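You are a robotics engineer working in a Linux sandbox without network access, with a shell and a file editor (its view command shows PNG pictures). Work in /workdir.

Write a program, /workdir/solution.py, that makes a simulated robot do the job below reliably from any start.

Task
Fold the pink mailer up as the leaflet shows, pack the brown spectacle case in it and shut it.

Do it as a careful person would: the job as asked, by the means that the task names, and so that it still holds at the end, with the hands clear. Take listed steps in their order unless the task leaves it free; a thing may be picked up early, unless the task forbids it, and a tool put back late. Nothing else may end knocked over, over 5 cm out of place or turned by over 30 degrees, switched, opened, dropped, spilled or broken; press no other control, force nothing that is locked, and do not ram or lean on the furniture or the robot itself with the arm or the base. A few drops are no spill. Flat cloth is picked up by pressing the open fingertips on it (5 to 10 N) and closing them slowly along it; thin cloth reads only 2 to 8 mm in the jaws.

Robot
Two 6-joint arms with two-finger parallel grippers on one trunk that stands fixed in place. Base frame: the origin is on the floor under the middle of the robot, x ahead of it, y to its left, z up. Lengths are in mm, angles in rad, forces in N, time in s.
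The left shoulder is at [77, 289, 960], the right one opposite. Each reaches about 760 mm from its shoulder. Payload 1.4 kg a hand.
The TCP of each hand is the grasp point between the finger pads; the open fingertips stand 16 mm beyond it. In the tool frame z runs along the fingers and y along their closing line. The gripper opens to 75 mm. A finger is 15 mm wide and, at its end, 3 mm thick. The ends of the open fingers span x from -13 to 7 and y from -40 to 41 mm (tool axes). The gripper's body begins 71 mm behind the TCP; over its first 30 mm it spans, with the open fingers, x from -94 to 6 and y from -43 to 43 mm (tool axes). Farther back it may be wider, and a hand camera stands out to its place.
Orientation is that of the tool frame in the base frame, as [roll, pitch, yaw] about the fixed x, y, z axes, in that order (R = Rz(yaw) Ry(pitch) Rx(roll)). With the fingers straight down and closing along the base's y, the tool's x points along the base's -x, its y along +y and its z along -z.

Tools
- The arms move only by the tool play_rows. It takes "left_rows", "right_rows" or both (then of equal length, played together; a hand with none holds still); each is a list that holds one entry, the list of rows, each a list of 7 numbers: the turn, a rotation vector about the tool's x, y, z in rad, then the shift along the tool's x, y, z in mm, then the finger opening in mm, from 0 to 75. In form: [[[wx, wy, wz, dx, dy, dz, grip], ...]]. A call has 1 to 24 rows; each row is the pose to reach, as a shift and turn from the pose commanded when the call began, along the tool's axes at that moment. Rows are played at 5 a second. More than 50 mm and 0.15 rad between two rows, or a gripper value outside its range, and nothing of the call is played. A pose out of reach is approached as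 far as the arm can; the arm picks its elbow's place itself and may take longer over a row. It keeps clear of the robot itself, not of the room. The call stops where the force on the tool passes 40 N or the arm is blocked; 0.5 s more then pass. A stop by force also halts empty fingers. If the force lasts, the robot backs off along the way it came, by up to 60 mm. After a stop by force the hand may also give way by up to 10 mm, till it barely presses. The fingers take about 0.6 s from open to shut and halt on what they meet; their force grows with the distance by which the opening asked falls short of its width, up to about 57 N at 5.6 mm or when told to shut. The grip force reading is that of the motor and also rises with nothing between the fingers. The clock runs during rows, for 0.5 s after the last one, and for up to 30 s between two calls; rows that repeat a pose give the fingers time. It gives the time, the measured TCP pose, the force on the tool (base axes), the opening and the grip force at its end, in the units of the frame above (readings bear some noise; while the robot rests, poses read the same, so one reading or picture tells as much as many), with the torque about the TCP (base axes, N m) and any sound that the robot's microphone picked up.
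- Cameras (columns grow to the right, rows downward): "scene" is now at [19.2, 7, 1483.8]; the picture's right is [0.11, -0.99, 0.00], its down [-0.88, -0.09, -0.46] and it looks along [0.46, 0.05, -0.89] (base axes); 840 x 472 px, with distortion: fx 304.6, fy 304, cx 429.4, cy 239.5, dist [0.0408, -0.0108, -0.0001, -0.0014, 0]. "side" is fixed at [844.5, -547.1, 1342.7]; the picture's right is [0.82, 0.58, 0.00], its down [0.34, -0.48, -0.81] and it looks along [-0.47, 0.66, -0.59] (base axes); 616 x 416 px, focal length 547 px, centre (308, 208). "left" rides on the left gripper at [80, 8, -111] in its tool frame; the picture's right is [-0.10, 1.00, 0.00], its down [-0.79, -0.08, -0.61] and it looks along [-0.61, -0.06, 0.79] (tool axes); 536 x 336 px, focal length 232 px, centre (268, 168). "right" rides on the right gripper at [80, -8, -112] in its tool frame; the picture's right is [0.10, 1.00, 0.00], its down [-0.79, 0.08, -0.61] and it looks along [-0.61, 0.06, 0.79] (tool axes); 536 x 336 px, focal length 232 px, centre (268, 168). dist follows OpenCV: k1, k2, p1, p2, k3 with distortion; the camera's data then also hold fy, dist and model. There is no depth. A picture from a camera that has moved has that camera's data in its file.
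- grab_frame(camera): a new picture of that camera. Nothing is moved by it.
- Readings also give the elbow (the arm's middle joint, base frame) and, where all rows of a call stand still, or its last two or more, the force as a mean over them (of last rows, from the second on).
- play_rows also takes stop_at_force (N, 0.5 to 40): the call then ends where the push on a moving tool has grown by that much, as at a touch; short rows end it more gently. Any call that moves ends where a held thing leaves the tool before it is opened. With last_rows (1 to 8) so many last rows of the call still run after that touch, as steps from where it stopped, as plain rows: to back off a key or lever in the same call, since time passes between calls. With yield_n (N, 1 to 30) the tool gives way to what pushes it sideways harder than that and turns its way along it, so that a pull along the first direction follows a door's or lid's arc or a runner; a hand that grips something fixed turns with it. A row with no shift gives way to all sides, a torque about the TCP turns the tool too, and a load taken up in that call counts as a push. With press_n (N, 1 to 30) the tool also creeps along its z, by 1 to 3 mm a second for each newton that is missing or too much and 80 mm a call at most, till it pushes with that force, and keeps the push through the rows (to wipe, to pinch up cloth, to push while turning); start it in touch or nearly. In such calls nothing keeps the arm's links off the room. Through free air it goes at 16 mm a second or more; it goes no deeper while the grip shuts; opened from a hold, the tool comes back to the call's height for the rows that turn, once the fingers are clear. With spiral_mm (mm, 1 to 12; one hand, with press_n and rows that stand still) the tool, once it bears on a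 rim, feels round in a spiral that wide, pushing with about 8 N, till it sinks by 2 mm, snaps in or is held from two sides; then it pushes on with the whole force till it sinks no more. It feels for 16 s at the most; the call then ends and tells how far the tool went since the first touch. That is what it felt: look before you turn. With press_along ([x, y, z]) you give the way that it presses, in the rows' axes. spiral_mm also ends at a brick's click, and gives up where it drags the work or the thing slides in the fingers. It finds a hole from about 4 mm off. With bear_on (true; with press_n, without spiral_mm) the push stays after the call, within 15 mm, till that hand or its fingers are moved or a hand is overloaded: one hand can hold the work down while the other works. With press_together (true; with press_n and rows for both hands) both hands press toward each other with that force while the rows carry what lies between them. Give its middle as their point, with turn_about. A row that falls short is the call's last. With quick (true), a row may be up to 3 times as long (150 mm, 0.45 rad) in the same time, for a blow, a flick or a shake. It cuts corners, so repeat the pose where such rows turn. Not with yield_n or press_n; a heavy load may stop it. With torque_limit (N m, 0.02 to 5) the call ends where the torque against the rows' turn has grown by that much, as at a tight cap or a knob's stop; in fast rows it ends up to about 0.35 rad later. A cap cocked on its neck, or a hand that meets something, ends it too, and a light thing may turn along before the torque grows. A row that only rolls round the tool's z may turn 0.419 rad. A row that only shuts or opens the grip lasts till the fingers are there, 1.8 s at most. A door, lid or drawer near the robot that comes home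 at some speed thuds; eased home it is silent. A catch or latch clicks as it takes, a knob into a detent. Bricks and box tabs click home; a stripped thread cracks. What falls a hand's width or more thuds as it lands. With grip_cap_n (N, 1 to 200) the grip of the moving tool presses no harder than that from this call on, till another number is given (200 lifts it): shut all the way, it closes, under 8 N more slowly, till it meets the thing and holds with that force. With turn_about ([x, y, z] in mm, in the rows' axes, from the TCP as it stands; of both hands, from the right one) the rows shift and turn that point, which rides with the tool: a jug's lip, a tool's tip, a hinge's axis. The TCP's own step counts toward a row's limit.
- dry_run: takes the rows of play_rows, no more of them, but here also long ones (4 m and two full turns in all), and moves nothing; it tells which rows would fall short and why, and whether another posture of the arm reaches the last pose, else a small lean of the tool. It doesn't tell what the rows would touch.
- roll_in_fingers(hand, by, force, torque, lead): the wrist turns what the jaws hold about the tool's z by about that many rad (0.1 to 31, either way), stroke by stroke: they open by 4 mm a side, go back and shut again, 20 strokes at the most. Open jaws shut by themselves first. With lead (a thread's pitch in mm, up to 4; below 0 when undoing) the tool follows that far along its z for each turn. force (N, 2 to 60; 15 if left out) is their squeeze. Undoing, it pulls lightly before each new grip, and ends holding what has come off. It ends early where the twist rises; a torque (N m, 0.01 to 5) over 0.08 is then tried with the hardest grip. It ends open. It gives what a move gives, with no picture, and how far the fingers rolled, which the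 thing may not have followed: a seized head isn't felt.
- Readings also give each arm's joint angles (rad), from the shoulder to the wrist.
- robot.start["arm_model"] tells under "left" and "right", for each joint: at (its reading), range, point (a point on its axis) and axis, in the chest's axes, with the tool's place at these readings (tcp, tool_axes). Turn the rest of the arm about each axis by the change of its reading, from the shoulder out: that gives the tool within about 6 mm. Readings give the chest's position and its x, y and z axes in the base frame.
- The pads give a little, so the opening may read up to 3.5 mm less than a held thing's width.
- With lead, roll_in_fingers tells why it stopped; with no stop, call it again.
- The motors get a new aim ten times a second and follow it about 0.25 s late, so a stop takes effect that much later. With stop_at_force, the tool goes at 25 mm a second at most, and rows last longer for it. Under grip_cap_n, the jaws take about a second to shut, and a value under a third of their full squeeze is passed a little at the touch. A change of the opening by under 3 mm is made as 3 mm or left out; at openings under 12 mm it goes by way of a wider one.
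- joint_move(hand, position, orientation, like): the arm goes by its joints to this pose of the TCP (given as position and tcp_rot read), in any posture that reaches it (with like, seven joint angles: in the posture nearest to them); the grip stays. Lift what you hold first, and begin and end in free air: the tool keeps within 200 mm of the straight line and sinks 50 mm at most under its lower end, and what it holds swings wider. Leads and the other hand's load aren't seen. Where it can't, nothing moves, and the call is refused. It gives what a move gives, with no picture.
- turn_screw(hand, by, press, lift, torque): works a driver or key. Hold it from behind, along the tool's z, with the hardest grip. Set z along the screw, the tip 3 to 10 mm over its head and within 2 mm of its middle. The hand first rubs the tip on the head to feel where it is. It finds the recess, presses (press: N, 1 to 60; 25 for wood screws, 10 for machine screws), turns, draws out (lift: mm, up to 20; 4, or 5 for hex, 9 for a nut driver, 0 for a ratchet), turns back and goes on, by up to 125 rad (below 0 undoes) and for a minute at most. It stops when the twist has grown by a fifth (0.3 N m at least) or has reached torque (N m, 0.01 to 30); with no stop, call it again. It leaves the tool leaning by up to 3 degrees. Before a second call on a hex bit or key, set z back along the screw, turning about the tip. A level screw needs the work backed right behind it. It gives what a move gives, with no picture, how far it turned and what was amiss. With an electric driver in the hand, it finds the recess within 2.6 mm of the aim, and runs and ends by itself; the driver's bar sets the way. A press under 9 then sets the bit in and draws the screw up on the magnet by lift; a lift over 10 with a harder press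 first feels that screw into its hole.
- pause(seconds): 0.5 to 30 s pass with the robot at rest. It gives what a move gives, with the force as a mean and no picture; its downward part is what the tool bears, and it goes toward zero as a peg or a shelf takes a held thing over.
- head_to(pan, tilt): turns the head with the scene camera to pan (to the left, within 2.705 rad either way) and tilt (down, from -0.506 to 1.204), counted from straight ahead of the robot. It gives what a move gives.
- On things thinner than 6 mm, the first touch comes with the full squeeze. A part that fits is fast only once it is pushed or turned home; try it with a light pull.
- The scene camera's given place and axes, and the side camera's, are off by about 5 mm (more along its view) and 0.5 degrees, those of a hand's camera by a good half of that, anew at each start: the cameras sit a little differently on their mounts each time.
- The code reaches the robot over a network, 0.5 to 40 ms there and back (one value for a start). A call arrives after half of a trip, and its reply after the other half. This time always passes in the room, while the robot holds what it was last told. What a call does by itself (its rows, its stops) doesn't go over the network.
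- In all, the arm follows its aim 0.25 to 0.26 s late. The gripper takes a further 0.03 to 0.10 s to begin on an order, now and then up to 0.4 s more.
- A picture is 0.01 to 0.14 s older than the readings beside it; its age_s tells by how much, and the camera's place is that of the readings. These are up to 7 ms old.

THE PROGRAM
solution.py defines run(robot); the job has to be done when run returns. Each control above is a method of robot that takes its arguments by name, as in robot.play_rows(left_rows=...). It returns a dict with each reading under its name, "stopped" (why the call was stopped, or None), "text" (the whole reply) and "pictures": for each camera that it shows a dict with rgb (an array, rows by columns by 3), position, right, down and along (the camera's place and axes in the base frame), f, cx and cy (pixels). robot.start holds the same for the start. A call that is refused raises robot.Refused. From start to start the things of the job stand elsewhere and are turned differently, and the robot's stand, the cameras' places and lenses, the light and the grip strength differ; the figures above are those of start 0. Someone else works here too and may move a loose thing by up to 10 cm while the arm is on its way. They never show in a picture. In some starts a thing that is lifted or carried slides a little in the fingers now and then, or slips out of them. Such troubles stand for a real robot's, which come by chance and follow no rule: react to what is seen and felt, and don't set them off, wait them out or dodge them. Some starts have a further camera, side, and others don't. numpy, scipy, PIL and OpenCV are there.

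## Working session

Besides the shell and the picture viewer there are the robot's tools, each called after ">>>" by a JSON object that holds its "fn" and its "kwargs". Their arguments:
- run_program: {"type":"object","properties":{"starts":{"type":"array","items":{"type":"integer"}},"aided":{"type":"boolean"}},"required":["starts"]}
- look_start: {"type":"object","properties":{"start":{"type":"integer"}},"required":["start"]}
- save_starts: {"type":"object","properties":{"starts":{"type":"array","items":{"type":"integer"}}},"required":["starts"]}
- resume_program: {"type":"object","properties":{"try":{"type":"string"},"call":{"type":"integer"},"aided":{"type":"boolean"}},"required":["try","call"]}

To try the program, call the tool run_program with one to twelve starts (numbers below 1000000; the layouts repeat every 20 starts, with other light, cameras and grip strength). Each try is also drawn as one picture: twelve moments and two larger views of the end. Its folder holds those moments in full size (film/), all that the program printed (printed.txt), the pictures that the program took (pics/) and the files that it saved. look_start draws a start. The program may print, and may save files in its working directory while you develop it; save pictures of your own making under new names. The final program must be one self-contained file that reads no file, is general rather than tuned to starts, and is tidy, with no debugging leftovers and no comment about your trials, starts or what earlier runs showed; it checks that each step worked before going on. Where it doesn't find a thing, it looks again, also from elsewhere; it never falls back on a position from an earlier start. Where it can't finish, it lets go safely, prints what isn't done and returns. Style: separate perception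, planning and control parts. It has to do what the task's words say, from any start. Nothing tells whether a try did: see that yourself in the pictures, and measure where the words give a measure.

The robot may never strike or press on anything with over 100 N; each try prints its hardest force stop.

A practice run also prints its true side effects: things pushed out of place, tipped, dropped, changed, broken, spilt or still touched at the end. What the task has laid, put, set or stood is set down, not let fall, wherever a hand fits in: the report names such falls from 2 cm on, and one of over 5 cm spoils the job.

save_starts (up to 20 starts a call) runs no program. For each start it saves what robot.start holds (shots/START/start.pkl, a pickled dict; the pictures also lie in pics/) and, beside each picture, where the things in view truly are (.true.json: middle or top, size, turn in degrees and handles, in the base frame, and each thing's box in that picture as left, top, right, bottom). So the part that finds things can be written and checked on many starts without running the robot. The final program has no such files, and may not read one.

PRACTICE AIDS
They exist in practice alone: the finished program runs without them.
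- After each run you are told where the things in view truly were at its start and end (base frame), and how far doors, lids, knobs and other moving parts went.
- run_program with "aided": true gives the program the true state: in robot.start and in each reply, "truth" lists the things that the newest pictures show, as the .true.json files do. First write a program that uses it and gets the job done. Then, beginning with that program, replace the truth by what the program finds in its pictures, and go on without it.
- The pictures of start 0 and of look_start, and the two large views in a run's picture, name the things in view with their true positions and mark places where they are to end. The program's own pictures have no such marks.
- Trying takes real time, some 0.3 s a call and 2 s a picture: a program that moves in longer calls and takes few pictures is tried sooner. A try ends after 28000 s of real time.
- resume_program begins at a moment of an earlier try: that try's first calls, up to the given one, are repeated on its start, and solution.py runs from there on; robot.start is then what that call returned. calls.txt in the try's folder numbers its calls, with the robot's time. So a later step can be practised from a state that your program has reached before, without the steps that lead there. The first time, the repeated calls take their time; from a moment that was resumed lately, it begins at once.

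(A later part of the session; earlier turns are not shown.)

```bash
cd /workdir/src; cat p6_plan.py
```

```text
# ------------------------------------------------------------------ planning


def stance(camera, lean_x=0.0, lean_y=0.0):
    """A hand pointing down, its camera toward that bearing, its wrist leant toward x and y."""
    return rotation(np.radians([-lean_y, lean_x, 0])) @ turn(Z, camera) @ np.diag([1.0, -1, -1])


def at(matrix, place, point=TIP, opening=0.0, **push):
    """The way that brings a point of the hand to a place."""
    return Way(pose(matrix, np.asarray(place, float) - matrix @ point), opening, point, **push)


def pad(matrix, toward, opening=OPEN):
    """The inner edge of the fingertip that lies in that direction."""
    return TIP + Y * np.sign(matrix[:, 1] @ toward) * opening / 2


HAND_HULL = np.vstack([finger_corners(1, OPEN), finger_corners(-1, OPEN), PALM, CAMERA_BODY])
INWARD = unit([1, 1, 0])


def is_clear(arm, joints, floor, depth):
    """Whether hand and wrist are above a height, off the robot's body and not too far in."""
    tool, axles, _ = arm.chain(joints)
    points = np.vstack([apply(tool, HAND_HULL), axles[3:] - [40, 0, 40]])
    return (points[:, 2].min() > floor and (points @ INWARD).max() < depth
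            and not ((points[:, 0] < 215) & (points[:, 2] < 875)).any()
            and np.linalg.norm(points[:, :2], axis=1).min() > 190
            and (joints > arm.limits[0] + 0.05).all() and (joints < arm.limits[1] - 0.05).all())


def rest_joints(arm):
    s = SIDES[arm.side]
    return arm.solve(pose(stance(180 - 20 * s), [270, 370 * s, 980]), arm.home)[0]


def survey_joints(arm, frame, count=8):
    """Postures as unlike as may be, one after another, from which the hand sees the blank."""
    random, depth = np.random.default_rng(0), frame[:3, 3] @ INWARD + 200
    start, options = rest_joints(arm), []
    for _ in range(600):
        target = apply(frame, [random.uniform(-60, 60), random.uniform(-30, 70), 0])
        home = bearing(arm.points[1] - target)
        toward, lean = home + random.uniform(-120, 120), random.uniform(0, 45)
        matrix = stance(home + random.uniform(-100, 100), lean * cos(toward), lean * sin(toward))
        camera = pose(matrix, [0, 0, 0]) @ arm.mount
        place = target - camera[:3, 2] * random.uniform(250, 340) - camera[:3, 3]
        if camera[2, 2] < -0.6:
            joints, miss = arm.solve(pose(matrix, place), start)
            if miss < 1 and 0.5 < joints[2] < 2.7 and is_clear(arm, joints, TABLE_Z + 80, depth):
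                options.append(joints)
        if len(options) == 60:
            break
    chosen = [np.median(options, 0)]
    while len(chosen) <= count:
        chosen.append(max(options, key=lambda a: min(np.linalg.norm(a - b) for b in chosen)))
    route, left = [start], chosen[1:]
    while left:
        route.append(left.pop(np.argmin([np.linalg.norm(a - route[-1]) for a in left])))
    return route[1:]


def lookout_joints(arm, target, toward, distance=420):
    """The posture in which the hand's camera looks at the target from that bearing."""
    matrix = stance(toward)
    camera = pose(matrix, [0, 0, 0]) @ arm.mount
    for rise in np.arange(0, 41, 10):
        tilt = turn(np.cross(Z, matrix[:, 0]), rise)
        place = target - tilt @ (camera[:3, 2] * distance + camera[:3, 3])
        joints, miss = arm.solve(pose(tilt @ matrix, place), arm.home)
        if miss < 1 and joints[2] > 0.4:
            break
    return joints


def work_frame(table):
    """Where on the table the mailer is folded: between the arms, its lid away from them."""
    footing = [(98, -56, 0), (0, -108, 0), (200, 0, 0)]
    for y in range(-20, 200, 5):
        frame = on_table(425, y, -70)
        if least_margin(table, apply(frame, footing)) > 20:
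            return frame
    raise Trouble("there is no room on the table to fold the mailer")


def can_reach(arm, tools):
    joints = arm.home
    for tool in tools:
        joints, miss = arm.solve(tool, joints)
        if miss > 1 or joints[2] < 0.3:
            return False
    return True


def case_grasp(arm, case):
    """The most upright grasp across the case that the arm reaches, in the case's frame, or None."""
    end, flank = np.sign(apply(inverse(case), arm.points[1])[:2])
    options = product((0, 10, 20, 30), (0, 5, 10), (0, 10, 20))
    for lean, tilt, along in sorted(options, key=lambda o: np.sum(np.divide(o, [25, 7, 15]) ** 2)):
        matrix = turn(X, -flank * tilt) @ stance(90 - 90 * end, end * lean)
        way = at(matrix, [end * along, 0, 5 + 40 * sin(tilt)], opening=OPEN)
        if can_reach(arm, [case @ way.raised(60).tool, case @ way.tool]):
            return way
    return None


def seat_way(held):
    """Sets the held case down on the base, the wrist leaning to the right and away from the lid."""
    level = max((pose(turn(Z, yaw), Z * BOARD) @ held.tool for yaw in (0, 180)), key=lambda tool: tool[0, 0])
    tilt = 10 - np.degrees(np.arcsin(level[1, 2]))
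    return at(turn(X, tilt) @ level[:3, :3], apply(level, TIP) + Z * 12 * abs(sin(tilt)))


def pressing(arm, place, **push):
    """A shut hand on a place near the table, leaning toward its shoulder as far as it must."""
    home = arm.points[1] - place
    lean, toward = np.clip((np.linalg.norm(home[:2]) - 430) / 3.8, 0, 50), bearing(home)
    return at(stance(toward, lean * cos(toward), lean * sin(toward)), place, **push)


def drag_tracks(arms, table, frame, goal):
    """For each hand, the track of a spot on the blank by which it's slid toward the goal."""
    spots = np.array(list(product(range(-190, 191, 20), range(-90, 251, 20), [BOARD])))
    rim = 18 * np.array([(cos(a), sin(a), 0) for a in range(0, 360, 45)])
    spots = spots[(panel_at(spots[:, None] + rim) >= 0).all(1)]
    for share in (1, 0.6, 0.3):
        tracks = np.stack([apply(between(frame, goal, part), spots)
                           for part in np.linspace(0, share, 9)], 1)
        usable = np.array([t[:, 0].min() > 315 and least_margin(table, t) > 25 for t in tracks])
        reach = [np.linalg.norm(tracks - arm.points[1], axis=2).max(1) for arm in arms.values()]
        strain = [np.where(usable & (r < 635), np.maximum(r, 520), np.inf) for r in reach]
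        apart = tracks[:, None] - tracks[None]
        span = np.linalg.norm(apart[:, :, 0], axis=-1)
        cost = np.where((span > 200) & (apart[..., 1].min(-1) > 150),
                        strain[0][:, None] + strain[1] - span / 3, np.inf)
        if np.isfinite(cost.min()):
            return dict(zip(arms, tracks[list(np.unravel_index(cost.argmin(), cost.shape))]))
    raise Trouble("the blank is out of the hands' reach")


def drag_ways(arm, track, press):
    """The ways of a hand that comes down on a spot, and of one that slides it along a track."""
    down, length = -Z * press, np.linalg.norm(track[-1] - track[0])
    drive = (track[-1] - track[0]) / max(length, 10)
    return ([pressing(arm, track[0] + Z * 50), pressing(arm, track[0] + Z * 4),
             pressing(arm, track[0], force=down)],
            [pressing(arm, place, force=down + 0.5 * press * drive, drive=drive)
             for place in [*track, track[-1]]])


def lift_landing(crease, out, width, camera, lean):
    """Open fingers astride a flap: one comes down just inside its crease, one beyond its edge.

    The wrist leans along the crease, toward the camera's side.
    """
    matrix = turn(np.cross(out, Z), -4.5) @ stance(camera, lean * cos(camera), lean * sin(camera))
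    inset = min(20, OPEN - 3 - width)
    opening = min(width + inset + 5, OPEN)
    way = at(matrix, np.array([*crease, BOARD]) - out * inset, pad(matrix, -out, opening), opening)
    return [way.raised(80), way.raised(12), way.raised(4), way.pushing(-Z * 15)]


def lift_way(landed, out, tilt, press=21):
    """The hand pivots on the inner fingertip, so that the outer one takes the flap's edge up."""
    return at(turn(np.cross(out, Z), tilt) @ landed.tool[:3, :3], landed.place(), landed.point,
              landed.opening, force=-Z * press)


def flap_lift_ways():
    """Jaws outside the left flap and over it, then with the blank tilted a lot and a little."""
    outside, under = (astride("left", out, 7, 30, 45, 2) for out in (220, 194))
    return [outside, under] + [at(turn(X, -tilt) @ under.tool[:3, :3], [-out, 0, height], under.point)
                               for tilt, out, height in ((6, 190, 110), (4, 197, 50))]


def front_pinch_ways():
    """Jaws that slide over the lifted front wall and shut on it, bending it up."""
    matrix = turn(X, 40) @ stance(0, 30)
    return [at(matrix, [28, y, z], pad(matrix, -Y, opening), opening) for y, z, opening in
            ((-91, 6, 62), (-90, 6, 45), (-89, 7, 30), (-80, 13, 15), (-68, 22, 0))]


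def through(keys, step=16):
    """Rows of numbers filled in between, so that the first one changes by a step at most."""
    keys = np.array(keys, float)
    rows = [keys[0]]
    for a, b in zip(keys, keys[1:]):
        count = max(1, int(np.ceil(abs(b[0] - a[0]) / step)))
        rows += [a + (b - a) * (k + 1) / count for k in range(count)]
    return rows


def folding(rests, folds, panel, spot, matrix, point=TIP, opening=0.0, stay=0.0):
    """The way that holds creases at the given angles by pushing on a spot of a panel's outside.

    stay is a further force toward the crease, which keeps the finger on and the mailer down.
    """
    poses = panel_poses({**rests, **folds})
    frame, (creases, axes) = poses[NAMES.index(panel)], crease_lines(poses)
    place = apply(frame, [*spot, -BOARD / 2])
    levers = [np.cross(axes[j], place - creases[j]) for j in map(NAMES.index, folds)]
    moments = [crease_moment(name, angle, rests.get(name, 0)) for name, angle in folds.items()]
    force = np.linalg.lstsq(levers, moments, rcond=None)[0] - frame[:3, :3] @ PANELS[panel][2] * stay
    return at(matrix, place, point, opening, force=force, drive=frame[:3, 2])


def rolling(rests, folds, panel, edge, matrix, opening, stay=0.0, depth=13, back=False):
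    """A finger that takes a panel along by its edge and rolls over that onto its face.

    It reaches past the edge by the depth, and pushes with the pad of the outer finger
    or else with the back of the inner one.
    """
    out, frame = PANELS[panel][2], panel_poses({**rests, **folds})[NAMES.index(panel)]
    facing = Y * np.sign(matrix[:, 1] @ -out)
    tip = TIP + facing * (opening / 2 + 2.5 if back else -opening / 2)
    shank = tip + depth * (0.27 * back * facing - Z)
    if matrix @ (tip - shank) @ frame[:3, 2] > 0:
        return folding(rests, folds, panel, edge - out[:2] * depth, matrix, tip, opening, stay)
    askew = 1 - (matrix @ facing @ frame[:3, 2]) ** 2
    return folding(rests, folds, panel, edge, matrix, shank, opening, stay + 2.5 * askew ** 0.5)


def holding(place, force, *lean):
    """A shut hand that comes down on the base to keep it from sliding."""
    way = at(stance(*lean), [*place, BOARD])
    above = way.backed(90)
    return [above.shifted(-Y * max(above.place()[1] + 30, 0)), way.raised(14), way.raised(4),
            way.pushing(-Z * force)]


def blend(angle, marks, *stances):
    """The stance that lies among those given as the angle does among their marks."""
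    return stance(*(np.interp(angle, marks, values) for values in zip(*stances)))


def scoop_ways(rests, angles):
    """Open jaws reach over the lid's left rim, and the lower one takes it up."""
    def way(angle):
        matrix = blend(angle, [15, 88], (270, -62, -10), (235, -69, -20))
        return folding(rests, {"back": angle}, "back", (-82, 128), matrix, pad(matrix, -Z), OPEN)

    return [way(angle) for angle in angles]


def braced(hold, ways):
    """The ways of a holding hand that takes up the sideways push of the other one."""
    return [hold.pushing(-0.7 * way.force * [1, 1, 0]) for way in ways]


def back_wall_ways(rests, angles):
    def way(angle):
        matrix = blend(angle, [45, 100, 135, 160], (278, -55, -6), (268, -52, 14), (268, -46, 14), (268, -24, 8))
        spot = [np.interp(angle, [70, 120], ends) for ends in ([-77, -68], [126, 110])]
        return folding(rests, {"back": angle}, "back", spot, matrix,
                       stay=np.interp(angle, [100, 125, 135, 165], [0, 3.5, 4.8, 2.5]))

    return [way(angle) for angle in angles]


def front_wall_ways(rests, angles):
    def way(angle):
        matrix = blend(angle, [60, 110], (23, 39, -25), (23, 39, -45))
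        return rolling(rests, {"front": angle}, "front", np.array([62, -108.0]), matrix, 20, 1)

    return [way(angle) for angle in angles]


def shut_fingers():
    """Points along the four outer edges of the shut fingers."""
    corners = np.hstack([finger_corners(side, 0).reshape(-1, 4, 3)[:, 1::2] for side in (1, -1)])
    return np.vstack([np.linspace(a, b, 6).reshape(-1, 3) for a, b in zip(corners[:3], corners[1:])])


SHUT_FINGERS = shut_fingers()


def nudging(rests, folds, panel, spot, matrix):
    """Shut fingers, their tip at a spot, push on a panel's outside with whichever part leads."""
    index = NAMES.index(panel)
    axes = panel_poses({**rests, **folds})[index, :3, :3]
    flat = (SHUT_FINGERS - TIP) @ matrix.T @ axes + [*spot, 0]
    lead = np.where(panel_at(flat) == index, flat[:, 2], -np.inf).argmax()
    return folding(rests, folds, panel, flat[lead, :2], matrix, SHUT_FINGERS[lead])


def ear_way(rests, ear, angle, matrix):
    spot = [np.interp(angle, [70, 130], ends) for ends in ([138, 135], [69, 76])]
    return nudging(rests, {ear: angle}, ear, np.sign(PANELS[ear][3][0]) * spot, matrix)


EAR_STANCES = {"left back ear": ((248, -46, -5), (273, -39, -23), (276, -8, -38)),
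               "left front ear": ((318, -30, -6), (268, -38, -13), (210, -40, -3)),
               "right back ear": ((224, 35, -23), (228, 42, -22), (236, 12, -40)),
               "right front ear": ((232, 31, -12), (275, 40, -14), (305, 47, -3))}
EAR_HOLDS = {"right": ((78, 0), 14, -5, 36, -4), "left": ((-65, -3), 14, 186, -20, 0)}


def ear_ways(rests, ear, angles):
    return [ear_way(rests, ear, angle, blend(angle, [20, 70, 158], *EAR_STANCES[ear])) for angle in angles]


WALL_HOLDS = {"left": ((-42, -6), 17, 270, -10, -23), "right": ((32, -12), 17, 268, 8, -24)}


def astride(side, out, height, opening, lean, tilt=30):
    """Jaws astride a side flap, placed by the tip of the outer finger and leaning outward."""
    s = -SIDES[side]
    matrix = turn(Y, lean * s) @ stance(270, 0, -tilt)
    return at(matrix, [out * s, 0, height], pad(matrix, X * s, opening), opening)


def on_outer_wall(angle, radius):
    """How far out and how high a place on a side wall's outer face lies."""
    return (98 + radius * cos(angle) + BOARD / 2 * sin(angle),
            BOARD / 2 + radius * sin(angle) - BOARD / 2 * cos(angle))


def sheathe_ways(side):
    """Open jaws slide over the lifted side flap as far as its top crease, raising it a little."""
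    s, ways = -SIDES[side], []
    for push, *row in ((0, 220, 7, 36, 42, 5), (1, 196, 7, 36, 42, 5), (3, 172, 6, 34, 42, 8),
                       (2, 162, 11, 30, 40, 14), (3, 153, 19, 27, 35, 21), (3, 144, 25, 24, 30, 27),
                       (3, 139, 27, 21, 27), (2, 139, 27, 13, 27), (2, 139, 27, 5, 27)):
        deeper, lift = turn(Y, row[3] * s) @ -Z, turn(Y, row[3] * s) @ X * -s
        ways.append(astride(side, *row).pushing(push * (deeper + 0.7 * lift), deeper))
    return ways


def crease_ways(side):
    """The shut jaws keep the flap straight while they lay the outer wall down and take it up again."""
    ways = []
    for angle, lean, push in ((26, 14, -2), (17, 2, -3), (8, -9, -4), (3, -18, -6), (15, -14, 0),
                              (35, -12, 1), (52, -12, 2), (64, -12, 2), (50, -4, 0), (34, 8, 0)):
        way = astride(side, *np.add(on_outer_wall(angle, 50), [1, 1]), 3, lean)
        ways.append(way.pushing(turn(Y, angle * SIDES[side]) @ Z * push))
    return ways


def stand_ways(side, angles):
    """With the flap between the wide open jaws, the outer finger stands the outer wall up."""
    inward = [turn(Y, angle * SIDES[side]) @ Z for angle in angles]
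    return [astride(side, *on_outer_wall(angle, 43), OPEN, 45, np.interp(angle, [30, 75], [18, 30]))
            .pushing(2 * way, way) for angle, way in zip(angles, inward)]


def roll_over_ways(side):
    """The outer finger backs the outer wall while the inner one takes the inner wall down."""
    return [astride(side, 100, height, opening, lean).pushing(-Z * press + X * SIDES[side], -Z)
            for height, opening, lean, press in ((47, 58, 46, 0), (46, 48, 34, 1), (43, 45, 18, 2), (37, 42, 7, 3),
                                                 (30, 36, 2, 3), (24, 30, 0, 3), (21, 23, 0, 2))]


def pinning(rests, side, press=19):
    """The flat sides of both fingers come down on a side's two ears, which draws their walls upright."""
    s, ways = -SIDES[side], []
    matrix = stance(90 - 90 * s, 52 * s)
    for share in (0, 0.4, 0.8, 1.2):
        poses = panel_poses({**rests, **{wall: rests[wall] + (90 - rests[wall]) * share
                                         for wall in ("front", "back")}})
        front, back = (apply(poses[NAMES.index(f"{side} {wall} ear")], [132 * s, 100 * t, 0])
                       for wall, t in (("front", -1), ("back", 1)))
        ways.append(at(matrix, (front + back) / 2 - X * s * 4 * share, np.array([8, 0, 2.0]),
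                       min(back[1] - front[1] - 11, OPEN),
                       force=-Z * press * (0.4 + 0.5 * share), drive=-Z))
    return [ways[0].shifted([40 * s, 0, 80]), ways[0].raised(20), ways[0].raised(3), *ways]


def crimp_way(side, lean, squeeze, press):
    """The jaws, shut on the roll, lean inward, so that the inner finger drags the inner wall down."""
    s, depth = -SIDES[side], 30
    opening = (8.4 + depth * sin(lean)) / cos(lean)
    way = astride(side, 99.4, 52, opening, -lean)
    corner = way.point - Z * depth / cos(30)
    return at(way.tool[:3, :3], way.place() - Y * depth * sin(30) / cos(30), corner, force=-Z * press,
              torque=-Y * s * squeeze * (depth + 4) * min(lean / 6, 1))


def flanking(side, lean):
    """A hand that comes in from its own side of the mailer, its jaws astride the lid."""
    s = -SIDES[side]
    return stance(90 - 90 * s, lean * s)


def wing_hold_ways(rests):
    """Jaws slide over the folded right wing from the front, out of the tuck flap's way."""
    flat = {**rests, "right wing": 0}
    way = at(flanking("right", 64), apply(panel_poses(flat)[NAMES.index("right wing")], [113, 151, 0]), opening=40)
    return [turned(flat, "right wing", 81, way.backed(length)) for length in (65, 35, 0)]


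def flap_grip_ways(rests, side, flap):
    """Open jaws slide over the edge of one of the lid's flaps."""
    s = -SIDES[side]
    spot, lean = ((22 * s, 235), 42) if flap == "tuck" else ((107 * s, 165), 52)
    flat = {**rests, flap: 0}
    way = at(flanking(side, lean), apply(panel_poses(flat)[NAMES.index(flap)], [*spot, 0]), opening=40)
    return [turned(flat, flap, rests.get(flap, 0), way.backed(length)) for length in (85, 45, 0)]


def turned(rests, panel, angle, way):
    """The way of a hand that rides on a panel, once that is folded to an angle."""
    before, after = (panel_poses(angles)[NAMES.index(panel)] for angles in (rests, {**rests, panel: angle}))
    return Way(after @ inverse(before) @ way.tool, way.opening)


def doubling(rests, flap, spot, matrix, angles):
    """The front finger takes a flap of the upright lid round, while the rear one goes behind the lid."""
    ways = []
    for angle in angles:
        way = folding(rests, {flap: angle}, flap, spot, matrix)
        lid = inverse(panel_poses(rests)[NAMES.index("lid")])
        opening = max(apply(lid, way.place())[2] + np.interp(angle, [120, 165], [16, 2]), 14)
        point = pad(matrix, -Y, opening + np.interp(angle, [50, 110], [6, 0]))
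        ways.append(folding(rests, {flap: angle}, flap, spot, matrix, point, opening))
    return ways


def flap_ways(rests, side, flap, angles):
    s = -SIDES[side]
    if flap == "tuck":
        return doubling(rests, flap, (10 * s, 252), flanking(side, 48), angles)
    return doubling(rests, flap, (118 * s, 170), flanking(side, 52), angles)


def lid_ways(rests, angles):
    """With the lid's front crease between the jaws, a fingertip on the tuck flap takes the lid down."""
    def way(angle):
        matrix = turn(X, np.clip(angle - 48, -5, 30)) @ flanking("left", 48)
        folds = {"lid": angle, "tuck": np.interp(angle, [0, 45, 65], [rests["tuck"] + 8, 108, 120])}
        return folding(rests, folds, "tuck", (0, 241), matrix, pad(matrix, -Y, 32), 32)

    return [way(angle) for angle in angles]


def packing_frame(table):
    """Where on the table the tray is packed and shut: near by, its lid pointing away."""
    footing = [(70, -35, 0), (-70, -35, 0)]
    for step in range(0, 150, 5):
        x, y = 398 + step / 4, step
        frame = on_table(x, y, bearing([x, y]) * 0.5 - 87)
        if least_margin(table, apply(frame, footing)) > 20:
            return frame
    raise Trouble("there is no room on the table to pack the mailer")
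```

```bash
cd /workdir/src; cat p8_steps.py; cat dbg.py dbg_run.py x_a.py x_b.py mk
```

```text
# ------------------------------------------------------------------ the job


def locate_case(bench):
    """Finds the case from afar, then from near by with the right hand's camera."""
    bench.rest(*SIDES)
    case = find_case(bench.view("scene"))
    if case is None:
        raise Trouble("the case can't be found")
    arm = bench.arms["right"]
    toward = bearing(arm.points[1] - case[:3, 3])
    bench.hands.swing(right=(lookout_joints(arm, case[:3, 3], toward, 360), OPEN))
    near = find_case(bench.view("right"), case[:3, 3])
    return case if near is None else near


def slide_case(bench, goal):
    """A fingertip on its top slides the case to a place on the table."""
    arm = bench.arms["right"]
    for _ in range(4):
        case = locate_case(bench)
        shift = (goal - case[:3, 3]) * [1, 1, 0]
        print('case', case[:2, 3].round(), round(heading(case)), 'goal', goal[:2].round(), TRUTH['C']['centre'], TRUTH['C']['yaw'], TRUTH['C']['tilt'])
        if np.linalg.norm(shift) < 25:
            return
        home, ahead = apply(inverse(case), arm.points[1]), unit(shift) @ case[:3, :3]
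        spot = apply(case, [35 * unit(home)[0], -4 * ahead[1], CASE[2]])
        down, along = drag_ways(arm, np.linspace(spot, spot + shift, 9), 8)
        bench.approach(ROOM, right=down[0])
        bench.hands.follow(ROOM, {"right": down})
        bench.hands.drive(ROOM, {"right": along}, step=10)
        bench.rise(50, "right")
    raise Trouble("the case won't slide to its place")


def slide_blank(bench, work):
    """Two fingertips slide the blank to the work frame."""
    for _ in range(5):
        off = difference(work, bench.frame)
        if abs(off[2]) < 4 and np.linalg.norm(off[3:]) < 15:
            return
        tracks = drag_tracks(bench.arms, bench.table, bench.frame, work)
        plans = {side: drag_ways(bench.arms[side], track, 9) for side, track in tracks.items()}
        bench.approach(ROOM, **{side: down[0] for side, (down, _) in plans.items()})
        bench.hands.follow(ROOM, {side: down for side, (down, _) in plans.items()})
        bench.hands.drive(ROOM, {side: along for side, (_, along) in plans.items()}, step=10)
        bench.rise(60, *SIDES)
        bench.rest(*SIDES)
        bench.frame = find_blank(bench.view("scene"))[0]
        bench.look()
    raise Trouble("the blank won't slide to its place")


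def lift_side_flap(bench, side):
    """Pinches the flat inner wall against its crease and pivots, so that it keeps a set."""
    out = X * -SIDES[side]
    landing = lift_landing(out[:2] * 149.5, out, 57, 270, 15)
    bench.hold(side, landing)
    landed = bench.here(side, landing[0].point)
    bench.move(side, [lift_way(landed, out, tilt) for tilt in (-1.5, -0.5)])
    bench.hands.grip(side, 0, 13, 6)
    for tilts in ((0.5, 1.5, 2.5, 4, 6), (9, 13, 18), (24, 30), (36,), (42,), (48,)):
        ways = [lift_way(landed, out, tilt) for tilt in tilts]
        if bench.hands.width(side) < 35 or not can_reach(bench.arms[side], [bench.frame @ ways[-1].tool]):
            break
        bench.move(side, ways, grip=0, step=2)
    rep(bench, side, 'up', cams=())
    bench.hands.grip(side, OPEN)
    bench.move(side, [lift_way(landed, out, 15, 5), lift_way(landed, out, 15, 0).raised(50)], grip=OPEN)
    bench.look()


def lift_front_wall(bench):
    """The left hand tilts the blank by its flap, so that the right one can take the front wall."""
    outside, under, lifted, lowered = flap_lift_ways()
    bench.hold("left", [outside.raised(90), outside.raised(12), outside, under])
    bench.hands.grip("left", 0, 15, 2)
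    bench.move("left", [lifted], grip=0)
    pinch = front_pinch_ways()
    bench.hold("right", [pinch[0].backed(110), pinch[0]])
    rep(bench, 'right', 'under', pinch[0].point); zs(bench)
    bench.move("left", [lowered], grip=0)
    bench.move("right", pinch[1:], grip_cap_n=200)
    bench.hands.grip("right", 0, 30, 2)
    rep(bench, 'right', 'clamp')
    bench.move("left", [under.raised(8)], grip=0)
    bench.hands.grip("left", 36, rows=1)
    bench.move("left", [outside.shifted([-10, 0, 4]), outside.shifted([-20, 0, 60])])
    bench.move("right", [pinch[-1].pushing(-Z * 4)])
    rep(bench, 'right', 'press')
    bench.move("right", [*pinch[-2::-1], pinch[0].backed(110)], grip_cap_n=200)
    bench.look()


def scoop_back_wall(bench):
    """A press on the lifted front wall tips the lid off the table, so that a finger gets under."""
    rests = bench.angles
    hold = holding((-10, -8), 18, 12, 8, -33)
    touch, flat = (at(hold[-1].tool[:3, :3], [-25, -56.5 - 32 * cos(a), BOARD + 32 * sin(a)])
                   for a in (rests["front"], 0))
    bench.hold("right", [touch.raised(70), touch.raised(8), touch, flat.pushing(-Z * 6)])
    rep(bench, 'right', 'seesaw', cams=('side',))
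    under = scoop_ways(rests, [8])[0].shifted([4, -4, 0])
    bench.hold("left", [under.shifted([-90, -40, 90]), under.shifted([-72, -5, 25]), under.shifted([-62, 0, 0]), under])
    rep(bench, 'left', 'under', under.point, cams=('side',))
    bench.move("right", [flat, touch.raised(15), hold[-1].raised(45), *hold[1:]])
    rep(bench, 'right', 'hold', cams=('side',))
    bench.drive(left=scoop_ways(rests, [20, 32, 44, 56, 68, 78, 86, 88]))
    rep(bench, 'left', 'end', under.point, cams=('side',))
    back = scoop_ways({**rests, "back": 43}, [70, 55, 43])
    clear = back[-1].shifted([0, 10, -10])
    bench.move("left", [*back, clear, clear.shifted([-85, -10, 25]), clear.shifted([-100, -40, 80])])
    bench.leave("right")
    bench.look()


def raise_back_wall(bench):
    """Folds the back wall far over; the holding hand steps out from under the lid for the last part."""
    rests = bench.angles
    rest = rests["back"]
    hold = holding((20, -33), 18, 11, 28, -42)
    aside = [hold[2], hold[2].shifted([15, 0, 5]), hold[2].shifted([160, 0, 22])]
    bench.hold("right", hold)
    ways = back_wall_ways(rests, [*np.linspace(rest - 8, 110, 8), 118, 125, 131, 135])
    behind = ways[0].shifted(np.array([0, sin(rest), -cos(rest)]) * np.interp(rest, [45, 80], [26, 10]) + Z * 4)
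    bench.hold("left", [behind.shifted([-100, -40, 80]), behind.shifted([-80, -5, 15]), behind])
    bench.drive(left=ways, right=braced(hold[-1], ways))
    bench.move("right", aside)
    rep(bench, 'left', 'aside', cams=())
    bench.drive(left=back_wall_ways(rests, [142, 149, 155, 160, 164, 164]))
    rep(bench, 'left', 'end', cams=())
    back = back_wall_ways({**rests, "back": 90}, [148, 134, 122, 110, 99, 88])
    bench.move("left", back[:2])
    bench.move("right", [*aside[::-1], hold[-1]])
    rep(bench, 'left', 'in', cams=())
    bench.move("left", [*back[2:], back[-1].shifted([0, 22, 0]), back[-1].shifted([0, 40, 35]), back[-1].shifted([-110, 25, 60])])
    bench.leave("right")
    bench.look()


def raise_front_wall(bench):
    rests = bench.angles
    hold = holding((0, 13), 19, 182, -26, -8)
    ways = front_wall_ways(rests, [*np.linspace(rests["front"], 130, 10), 140, 148, 156, 163, 168, 168])
    bench.hold("left", hold)
    bench.hold("right", [ways[0].shifted([0, -30, 70]), ways[0].shifted([0, -14, 3]), ways[0].shifted([0, -3, 0])])
    bench.drive(right=ways, left=braced(hold[-1], ways))
    rep(bench, 'right', 'end', cams=())
    back = front_wall_ways({**rests, "front": 90}, [145, 130, 115, 100, 88])
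    bench.move_both(right=back, left=[hold[-1]])
    bench.move("right", [back[-1].shifted([0, -15, 5]), back[-1].shifted([20, -25, 70])])
    bench.leave("left")
    bench.look()


def fold_ears(bench, side, ears):
    """One hand holds the base while the other bends ears in far enough to stay."""
    rests = dict(bench.angles)
    bench.hold(OTHER[side], holding(*EAR_HOLDS[OTHER[side]]))
    for ear in ears:
        ways = ear_ways(rests, ear, [*np.linspace(rests[ear] - 25, 140, 10), 152, 158])
        above = ways[0].backed(100) if "back" in ear else ways[0].raised(70)
        if ear == ears[0]:
            bench.approach(**{side: above})
        bench.move(side, [above, ways[0].backed(0)])
        bench.drive(**{side: ways[1:]})
        rep(bench, side, 'end', cams=('side',))
        rests[ear] = 78
        back = ear_ways(rests, ear, [140, 120, 100])
        bench.move(side, [*back, back[-1].backed(100)])
    bench.leave(OTHER[side])
    bench.look()


def crease_side_wall(bench, side):
    """Breaks in the creases at the outer wall's top and foot, which the softer third one would spare."""
    bench.hold(OTHER[side], holding(*WALL_HOLDS[OTHER[side]]))
    sheathe = sheathe_ways(side)
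    bench.hold(side, [sheathe[0].raised(90), sheathe[0].raised(12), sheathe[0]])
    bench.drive(5, **{side: sheathe[1:]})
    bench.hands.grip(side, 0, 45, 5)
    rep(bench, side, 'clamp', sheathe[-1].point)
    for w in crease_ways(side):
        bench.move(side, [w], step=5, grip=0)
        rep(bench, side, 'crease', w.point, cams=())
    bench.hands.grip(side, 30)
    rep(bench, side, 'open', w.point)
    here = bench.here(side)
    bench.move(side, [here.backed(0), here.backed(90)])
    bench.leave(OTHER[side])
    bench.look()


def square_walls(bench, side):
    """A press on a side's two ears draws the front and back walls upright."""
    pin = pinning(bench.angles, side)
    bench.hold(side, pin[:3])
    bench.move(side, pin[3:], step=4)
    rep(bench, side, 'pin', pin[0].point)
    bench.leave(side)


def crimp_side_wall(bench, side):
    """The shut jaws lean inward till the tabs click, then ease off. Returns whether they did."""
    for lean in range(0, 37, 4):
        bench.move(side, [crimp_way(side, lean, 57, min(4 + lean / 2, 12))], grip_cap_n=200)
        clicked = "click" in bench.hands.reading["text"]
        if clicked:
            break
    rep(bench, side, f'crimp{lean}')
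    for cap in (57, 38, 22, 10):
        bench.move(side, [crimp_way(side, lean + 5, cap, cap / 5)], grip_cap_n=cap)
        bench.hands.grip(side, 0, cap, 2)
    way = crimp_way(side, lean + 5, 0, 0)
    way.opening = bench.hands.width(side) + 14
    bench.move(side, [way], grip_cap_n=200)
    bench.hands.grip(side, way.opening, rows=2)
    bench.move(side, [way.backed(25), way.backed(45), way.backed(45).raised(50)])
    return clicked


def close_side_wall(bench, side):
    """Stands the outer wall up and rolls the inner one over the ears, till its tabs click."""
    rests, other = bench.angles, OTHER[side]
    bench.hold(other, holding(*WALL_HOLDS[other]))
    stand = stand_ways(side, np.linspace(rests[f"{side} outer"] - 10, 89, 5))
    bench.hold(side, [stand[0].backed(90), stand[0].backed(0)])
    bench.drive(6, **{side: stand[1:] + roll_over_ways(side)})
    for cap in (12, 30):
        bench.move(side, [crimp_way(side, 0, cap, 2)], grip_cap_n=cap)
        bench.hands.grip(side, 0, cap, 3)
        rep(bench, side, 'squeeze', stand[0].point)
    bench.leave(other)
    bench.rest(other)
    crimp_side_wall(bench, side)
    bench.look()


def pack_case(bench):
    arm = bench.arms["right"]
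    case = locate_case(bench)
    grasp = case_grasp(arm, case)
    print('case', case[:2, 3].round(), round(heading(case)), TRUTH.get('C'), grasp and difference(np.eye(4), grasp.tool).round())
    if grasp is None:
        raise Trouble("the case is out of reach")
    bench.approach(case, right=grasp.raised(70))
    bench.hands.follow(case, {"right": [grasp.raised(10), grasp]})
    bench.hands.grip("right", 0, 30, 3)
    rep(bench, 'right', 'grip')
    held = Way(inverse(case) @ bench.hands.tool("right"), 0)
    bench.hands.follow(case, {"right": [held.raised(75)]})
    seated = seat_way(held)
    for shift in ([240, 15, 75], [200, -15, 75], [0, -15, 75]):
        bench.move("right", [seated.shifted(shift)], step=20)
        rep(bench, 'right', 'over')
    bench.move("right", [seated.shifted([0, 0, 55]), seated.raised(8), seated.pushing(-Z * 3)])
    rep(bench, 'right', 'down')
    seated.opening = 62
    bench.hands.grip("right", 62, rows=2)
    bench.move("right", [seated, seated.raised(55), seated.shifted([30, -30, 110])])
    bench.look()
    print(TRUTH['C'], apply(inverse(TRUTH['F']), TRUTH['C']['centre']))


def bend_flaps(bench, flaps, angle):
    """Each hand named takes a flap of the lid and turns it about its crease, so that it keeps a set."""
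    rests = bench.angles
    entries = {side: flap_grip_ways(rests, side, flap) for side, flap in flaps.items()}
    bench.approach(**{side: ways[0] for side, ways in entries.items()})
    bench.move_both(**entries)
    bench.hands.play({side: [(bench.hands.goal[side], NO_LOAD, 0)] * 3 for side in flaps}, grip_cap_n=30)
    for a in np.linspace(20, angle, 5):
        bench.hands.follow(bench.frame, {side: [turned(rests, flap, a, entries[side][-1]).pushing(-Z * 4 / len(flaps))] for side, flap in flaps.items()}, grip=0)
        rep(bench, list(flaps)[0], f'bend{a:.0f}')
    ways = {side: turned(rests, flap, 0.55 * (angle - 9), entries[side][-1]) for side, flap in flaps.items()}
    bench.hands.follow(bench.frame, {side: [way] for side, way in ways.items()}, grip=0)
    bench.move_both(**{side: [way, way, way.backed(60)] for side, way in ways.items()})
    rep(bench, list(flaps)[0], 'free')


def double_flaps(bench, flaps):
    """Each hand named takes a bent flap on round to the lid and squeezes it flat."""
    rests = bench.angles
    paths = {side: flap_ways(rests, side, flap, [*np.linspace(rests[flap] - 16, 140, 8), 152, 164])
             for side, flap in flaps.items()}
    bench.approach(**{side: ways[0].backed(70) for side, ways in paths.items()})
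    bench.move_both(**{side: [ways[0].backed(0)] for side, ways in paths.items()})
    bench.drive(5, **{side: ways[1:] for side, ways in paths.items()})
    bench.move_both(**{side: [ways[-1].backed(0)] for side, ways in paths.items()})
    bench.hands.play({side: [(bench.hands.goal[side], NO_LOAD, 0)] * 3 for side in flaps}, grip_cap_n=40)
    for side in flaps: rep(bench, side, 'flat', paths[side][-1].point)
    paths = {side: flap_ways({**rests, flap: 90}, side, flap, [150, 130, 112, 95, 85]) for side, flap in flaps.items()}
    bench.move_both(**{side: [*ways, ways[-1].backed(70)] for side, ways in paths.items()})
    rep(bench, side, 'free')


def fold_tuck(bench):
    hold = wing_hold_ways(bench.angles)
    bench.hold("right", hold)
    bench.hands.grip("right", 0, 45, 3)
    rep(bench, 'right', 'hold')
    bend_flaps(bench, {"left": "tuck"}, 77)
    bench.angles["tuck"] = 36
    double_flaps(bench, {"left": "tuck"})
    bench.hands.grip("right", 40, rows=2)
    bench.move("right", hold[::-1])
    bench.look()


def fold_wings(bench):
    wings = {side: f"{side} wing" for side in SIDES}
    bend_flaps(bench, wings, 86)
    bench.look()
    double_flaps(bench, wings)
    bench.look()


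def shift_tray(bench, goal):
    """Takes the tray by its front wall and slides it to a frame."""
    grasp = at(flanking("left", 25), [-35, -56.5, 30], opening=36)
    bench.hold("left", [grasp.raised(90), grasp.raised(30), grasp])
    bench.hands.grip("left", 0, 15, 3)
    held = Way(bench.here("left").tool, 0)
    bench.frame = goal
    bench.move("left", [held], step=6)
    bench.hands.grip("left", 36, rows=2)
    bench.move("left", [grasp.raised(90)])
    bench.look()


def shut_lid(bench):
    rests = bench.angles
    ways = lid_ways(rests, [*np.linspace(rests["lid"], 60, 7), 66, 72, 77])
    bench.hold("left", [ways[0].shifted([-30, -10, 60]), ways[0].raised(20), ways[0].raised(8)])
    for way in ways:
        bench.drive(3, left=[way])
        rep(bench, 'left', 'lid', way.point)
    state(bench, 'lid'); print('calls', TRUTH['calls'])
    level = flanking("left", 40)
    for y, z, opening, press in ((-22, 72, 40, 1), (-28, 62, 20, 2), (-36, 54, 0, 5), (-36, 54, 0, 12), (-36, 54, 0, 20)):
        way = at(level, [0, y, z], pad(level, Y, opening), opening, force=-Z * press)
        bench.move("left", [way])
        rep(bench, 'left', 'press', way.point)
    bench.rise(50, "left")
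    bench.look()

import pickle, time
np.set_printoptions(suppress=True, linewidth=200)
LOG = []
TRUE_NAMES = {'front wall': 'front', 'back wall': 'back', 'lid': 'lid', 'tuck flap': 'tuck'}
for _s in SIDES:
    TRUE_NAMES.update({f'{_s} outer wall': f'{_s} outer', f'{_s} wall top': f'{_s} top', f'{_s} inner wall': f'{_s} inner', f'{_s} front ear': f'{_s} front ear', f'{_s} back ear': f'{_s} back ear', f'{_s} lid wing': f'{_s} wing'})
def true_frame(truth):
    m = [t for t in truth or [] if t['name'] == 'pink mailer']
    return on_table(*m[0]['centre'][:2], m[0]['yaw']) if m else None
MID = {n: np.r_[(np.min(p[3], 0) + np.max(p[3], 0)) / 2, 0] for n, p in PANELS.items()}
def true_angles(truth):
    seen = {TRUE_NAMES[t['name'][12:]]: t for t in truth or [] if t['name'][12:] in TRUE_NAMES and 'now' in t}
    A = {k: t['now'] for k, t in seen.items()}; F = true_frame(truth)
    stale = [n for n in NAMES[1:] if n not in A and any(carries(n, k) for k in seen)]
    if stale and F is not None:
        old = TRUTH.get('A', {})
        def res(x):
            P = panel_poses({**A, **dict(zip(stale, x))})
            return np.r_[np.concatenate([apply(F @ P[NAMES.index(k)], MID[k]) - t['centre'] for k, t in seen.items()]), .02 * (x - [old.get(n, 0) for n in stale])]
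        A.update(zip(stale, least_squares(res, [old.get(n, 0) + .1 for n in stale]).x))
    return A
def slim(r): return {k: v for k, v in r.items() if k not in ('pictures', 'text', 'truth')}
def dump(robot): pickle.dump(dict(log=LOG, start=robot.start), open('log.pkl', 'wb'))
TRUTH = {}
SHORT = {n: ''.join(w[0] for w in n.split()).upper() if ' ' in n else n for n in NAMES}
def rep(b, side, label, point=TIP, cams=('side',)):
    h = b.hands
    for c in cams:
        r = b.robot.grab_frame(camera=c); TRUTH['F'] = true_frame(r['truth']) if true_frame(r['truth']) is not None else TRUTH.get('F')
        TRUTH.setdefault('A', {}).update(true_angles(r['truth']))
    if not cams:
        t = h.reading.get('truth'); TRUTH.setdefault('A', {}).update(true_angles(t))
        if true_frame(t) is not None: TRUTH['F'] = true_frame(t)
    G = inverse(b.frame); T = G @ h.tool(side); want = G @ h.arms[side].true_pose(h.goal[side]); d = difference(b.frame, TRUTH['off'] @ TRUTH['F'])
    print(f"{label:8s}{side[0]} t{h.reading['clock']:.0f} tip", apply(T, point).round(0), 'err', (apply(T, point) - apply(want, point)).round(0), 'rot', round(np.linalg.norm(difference(want, T)[:3])), 'f', (G[:3, :3] @ h.reading[side + '_contact_force']).round(0),
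          f"w{h.width(side):.0f}/{h.reading[side + '_grasp_force']:.0f}N", 'box', d[2:5].round(0), ' '.join(f'{SHORT[k]}={v:.0f}' for k, v in TRUTH['A'].items() if abs(v) > 1.5 and not any(w in k for w in TRUTH.get('skip', ()))))
def zs(b):
    t = b.robot.grab_frame(camera='scene')['truth']
    print('    z', {SHORT[TRUE_NAMES[x['name'][12:]]]: apply(inverse(b.frame), apply(TRUTH['off'], x['centre'])).round(0).tolist() for x in t if x['name'][12:] in ('front wall', 'right front ear', 'left front ear', 'lid')})
def state(b, name='state', quiet=False):
    h = b.hands
    d = dict(clock=h.reading['clock'], frame=b.frame, angles=b.angles, table_colour=b.table_colour, errors={s: a.errors for s, a in h.arms.items()}, mounts={s: a.mount for s, a in h.arms.items()}, arms={s: vars(a) for s, a in h.arms.items()},
             hands={k: getattr(h, k) for k in 'commanded sense aim goal load opening'.split()}, truth=dict(TRUTH), extra={k: v for k, v in vars(b).items() if k not in ('robot', 'hands', 'shot', 'views', 'arms', 'entries')})
    pickle.dump(d, open(name + '.pkl', 'wb')); quiet or print('STATE', name, 'clock', h.reading['clock'])
class Counted:
    def __init__(s, robot): s._r = robot
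    def __getattr__(s, k):
        a = getattr(s._r, k)
        if k in ('start', 'Refused'): return a
        def f(*x, **y):
            TRUTH['calls'] = TRUTH.get('calls', 0) + 1
            return a(*x, **y)
        return f
def restore(robot, path, call=None, cls=None):
    robot = Counted(robot)
    d = pickle.load(open(path, 'rb')); cls = cls or Aided; b = cls.__new__(cls); h = Hands.__new__(Hands)
    ref = Hands(type('R', (), dict(start=pickle.load(open('/workdir/shots/0/start.pkl', 'rb'))))); vars(h).update(vars(ref))
    h.robot, h.reading = robot, robot.start; vars(h).update(d['hands'])
    for s in SIDES: vars(h.arms[s]).update(d['arms'][s])
    b.entries = {}; vars(b).update(d['extra']); b.robot, b.hands, b.arms = robot, h, h.arms; TRUTH.update(d['truth']); TRUTH['calls'] = call or TRUTH['calls']
    assert abs(d.get('clock', robot.start['clock']) - robot.start['clock']) < .6, 'wrong call'
    return b
def fmt(A): return ' '.join(f'{SHORT[k]}={v:.0f}' for k, v in A.items() if abs(v) > 1.5)
class Aided(Bench):
    """frame by vision, angles by truth; logs each look"""
    def __init__(self, robot): Bench.__init__(self, Counted(robot))
    def view(self, camera):
        v = Bench.view(self, camera); t = self.shot.get('truth')
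        TRUTH.setdefault('A', {}).update(true_angles(t)); TRUTH['T'] = t
        if true_frame(t) is not None: TRUTH['F'] = true_frame(t)
        for c in t or []:
            if c['name'] == 'brown spectacle case': TRUTH['C'] = c
        return v
    def survey(self):
        Bench.survey(self); TRUTH['off'] = self.frame @ inverse(TRUTH['F'])
    def estimate(self, views, shift):
        before = self.frame, dict(self.angles)
        if 'side' in self.robot.start['pictures'] or TRUTH.get('side', 1):
            try: TRUTH['A'].update(true_angles(self.robot.grab_frame(camera='side')['truth']))
            except self.robot.Refused: TRUTH['side'] = 0; TRUTH['calls'] -= 1
        self.angles = dict(TRUTH['A']); self.frame = ref = TRUTH['off'] @ TRUTH['F']
        fit = Bench.estimate(self, views, 5)
        n = TRUTH['n'] = TRUTH.get('n', 0) + 1
        pickle.dump(dict(views=[(v.picture, v.camera, v.table_colour, v.free) for v in views], before=before, frame=self.frame, angles=self.angles, truth=TRUTH['T']), open(f'look{n:02d}.pkl', 'wb'))
        print(f"LOOK{n} call {TRUTH.get('calls')} t{self.hands.reading['clock']:.0f} at {self.frame[0,3]:.0f},{self.frame[1,3]:.0f},{heading(self.frame):.0f} moved", difference(before[0], self.frame)[2:5].round(0), 'vs', difference(ref, self.frame)[2:5].round(0), f'{fit.share:.2f}', fmt(self.angles))
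        state(self, f's{n:02d}', quiet=True)
        return fit
def _on_step(h, side, frame, way, extra):
    if not TRUTH.get('verbose') or not way.drive.any(): return
    t = h.reading.get('truth'); A = TRUTH.setdefault('A', {}); old = dict(A); A.update(true_angles(t))
    if true_frame(t) is not None: TRUTH['F'] = true_frame(t)
    p = apply(inverse(frame) @ h.tool(side), way.point)
    print(f"  {side[0]}", p.round(0), 'err', (p - way.place()).round(0), f'F{np.linalg.norm(way.force):.0f}{extra:+.0f}', 'box', difference(frame, TRUTH['off'] @ TRUTH['F'])[2:5].round(0), ' '.join(f'{SHORT[k]}={v:.0f}' for k, v in A.items() if abs(v - old.get(k, 0)) > .7))
Hands.on_step = _on_step

def _on_reply(h):
    extra = [l for l in h.reading['text'].split('\n') if not l.startswith(('clock', 'left_', 'right_', 'chest', 'head', 'left joints', 'right joints', 'stops so far'))]
    if extra: print('  !!', f"t{h.reading['clock']:.0f}", extra)
    if TRUTH.get('both'):
        print('     ', TRUTH['calls'], *[f"{s[0]} {difference(h.arms[s].chain(h.aim[s])[0], read_pose(h.reading, s)).round()} q{np.degrees(h.joints(s)).round()}" for s in SIDES], [l for l in h.reading['text'].split('\n') if ' joints' in l or 'stops' in l])
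Hands.on_reply = _on_reply

import builtins
def print(*a, **k):
    with open('out.txt', 'a') as f: builtins.print(*a, **k, file=f)
def run(robot):
    b = Aided(robot); b.survey()
    try:
        work = work_frame(b.table); print('work', work[:2, 3])
        slide_case(b, apply(work, [314, 104, 0]))
    except Trouble as e: print('TROUBLE', e)
    try:
        slide_blank(b, work)
        for k in range(4):
            if b.angles.get('front', 0) < 15: lift_flap(b, 'left', (-40, -56.5), -Y, 51.5, 180, 20, 42)
        for side, s in SIDES.items():
            for k in range(3):
                if b.angles.get(side + ' inner', 0) < 14: lift_flap(b, side, (-149.5 * s, 0), -X * s, 57, 270, 15, 48)
        TRUTH['verbose'] = 1
        scoop_back_wall(b)
        raise_back_wall(b)
        raise_front_wall(b)
    except Trouble as e: print('TROUBLE', e)
def run(robot):
    b = bench = restore(robot, '/workdir/runs/069_start0/s19.pkl')
    TRUTH['verbose'] = 1; TRUTH['skip'] = ('ear', 'outer', 'top', 'inner', 'front')
    try:
        b.look()
        fold_wings(b)
        fold_tuck(b)
    except Trouble as e: print('TROUBLE', e)
#!/bin/sh
cd /workdir/src; cat p[1-9]_*.py dbg.py dbg_run.py "$@" > ../solution.py; python3 -m py_compile ../solution.py
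```

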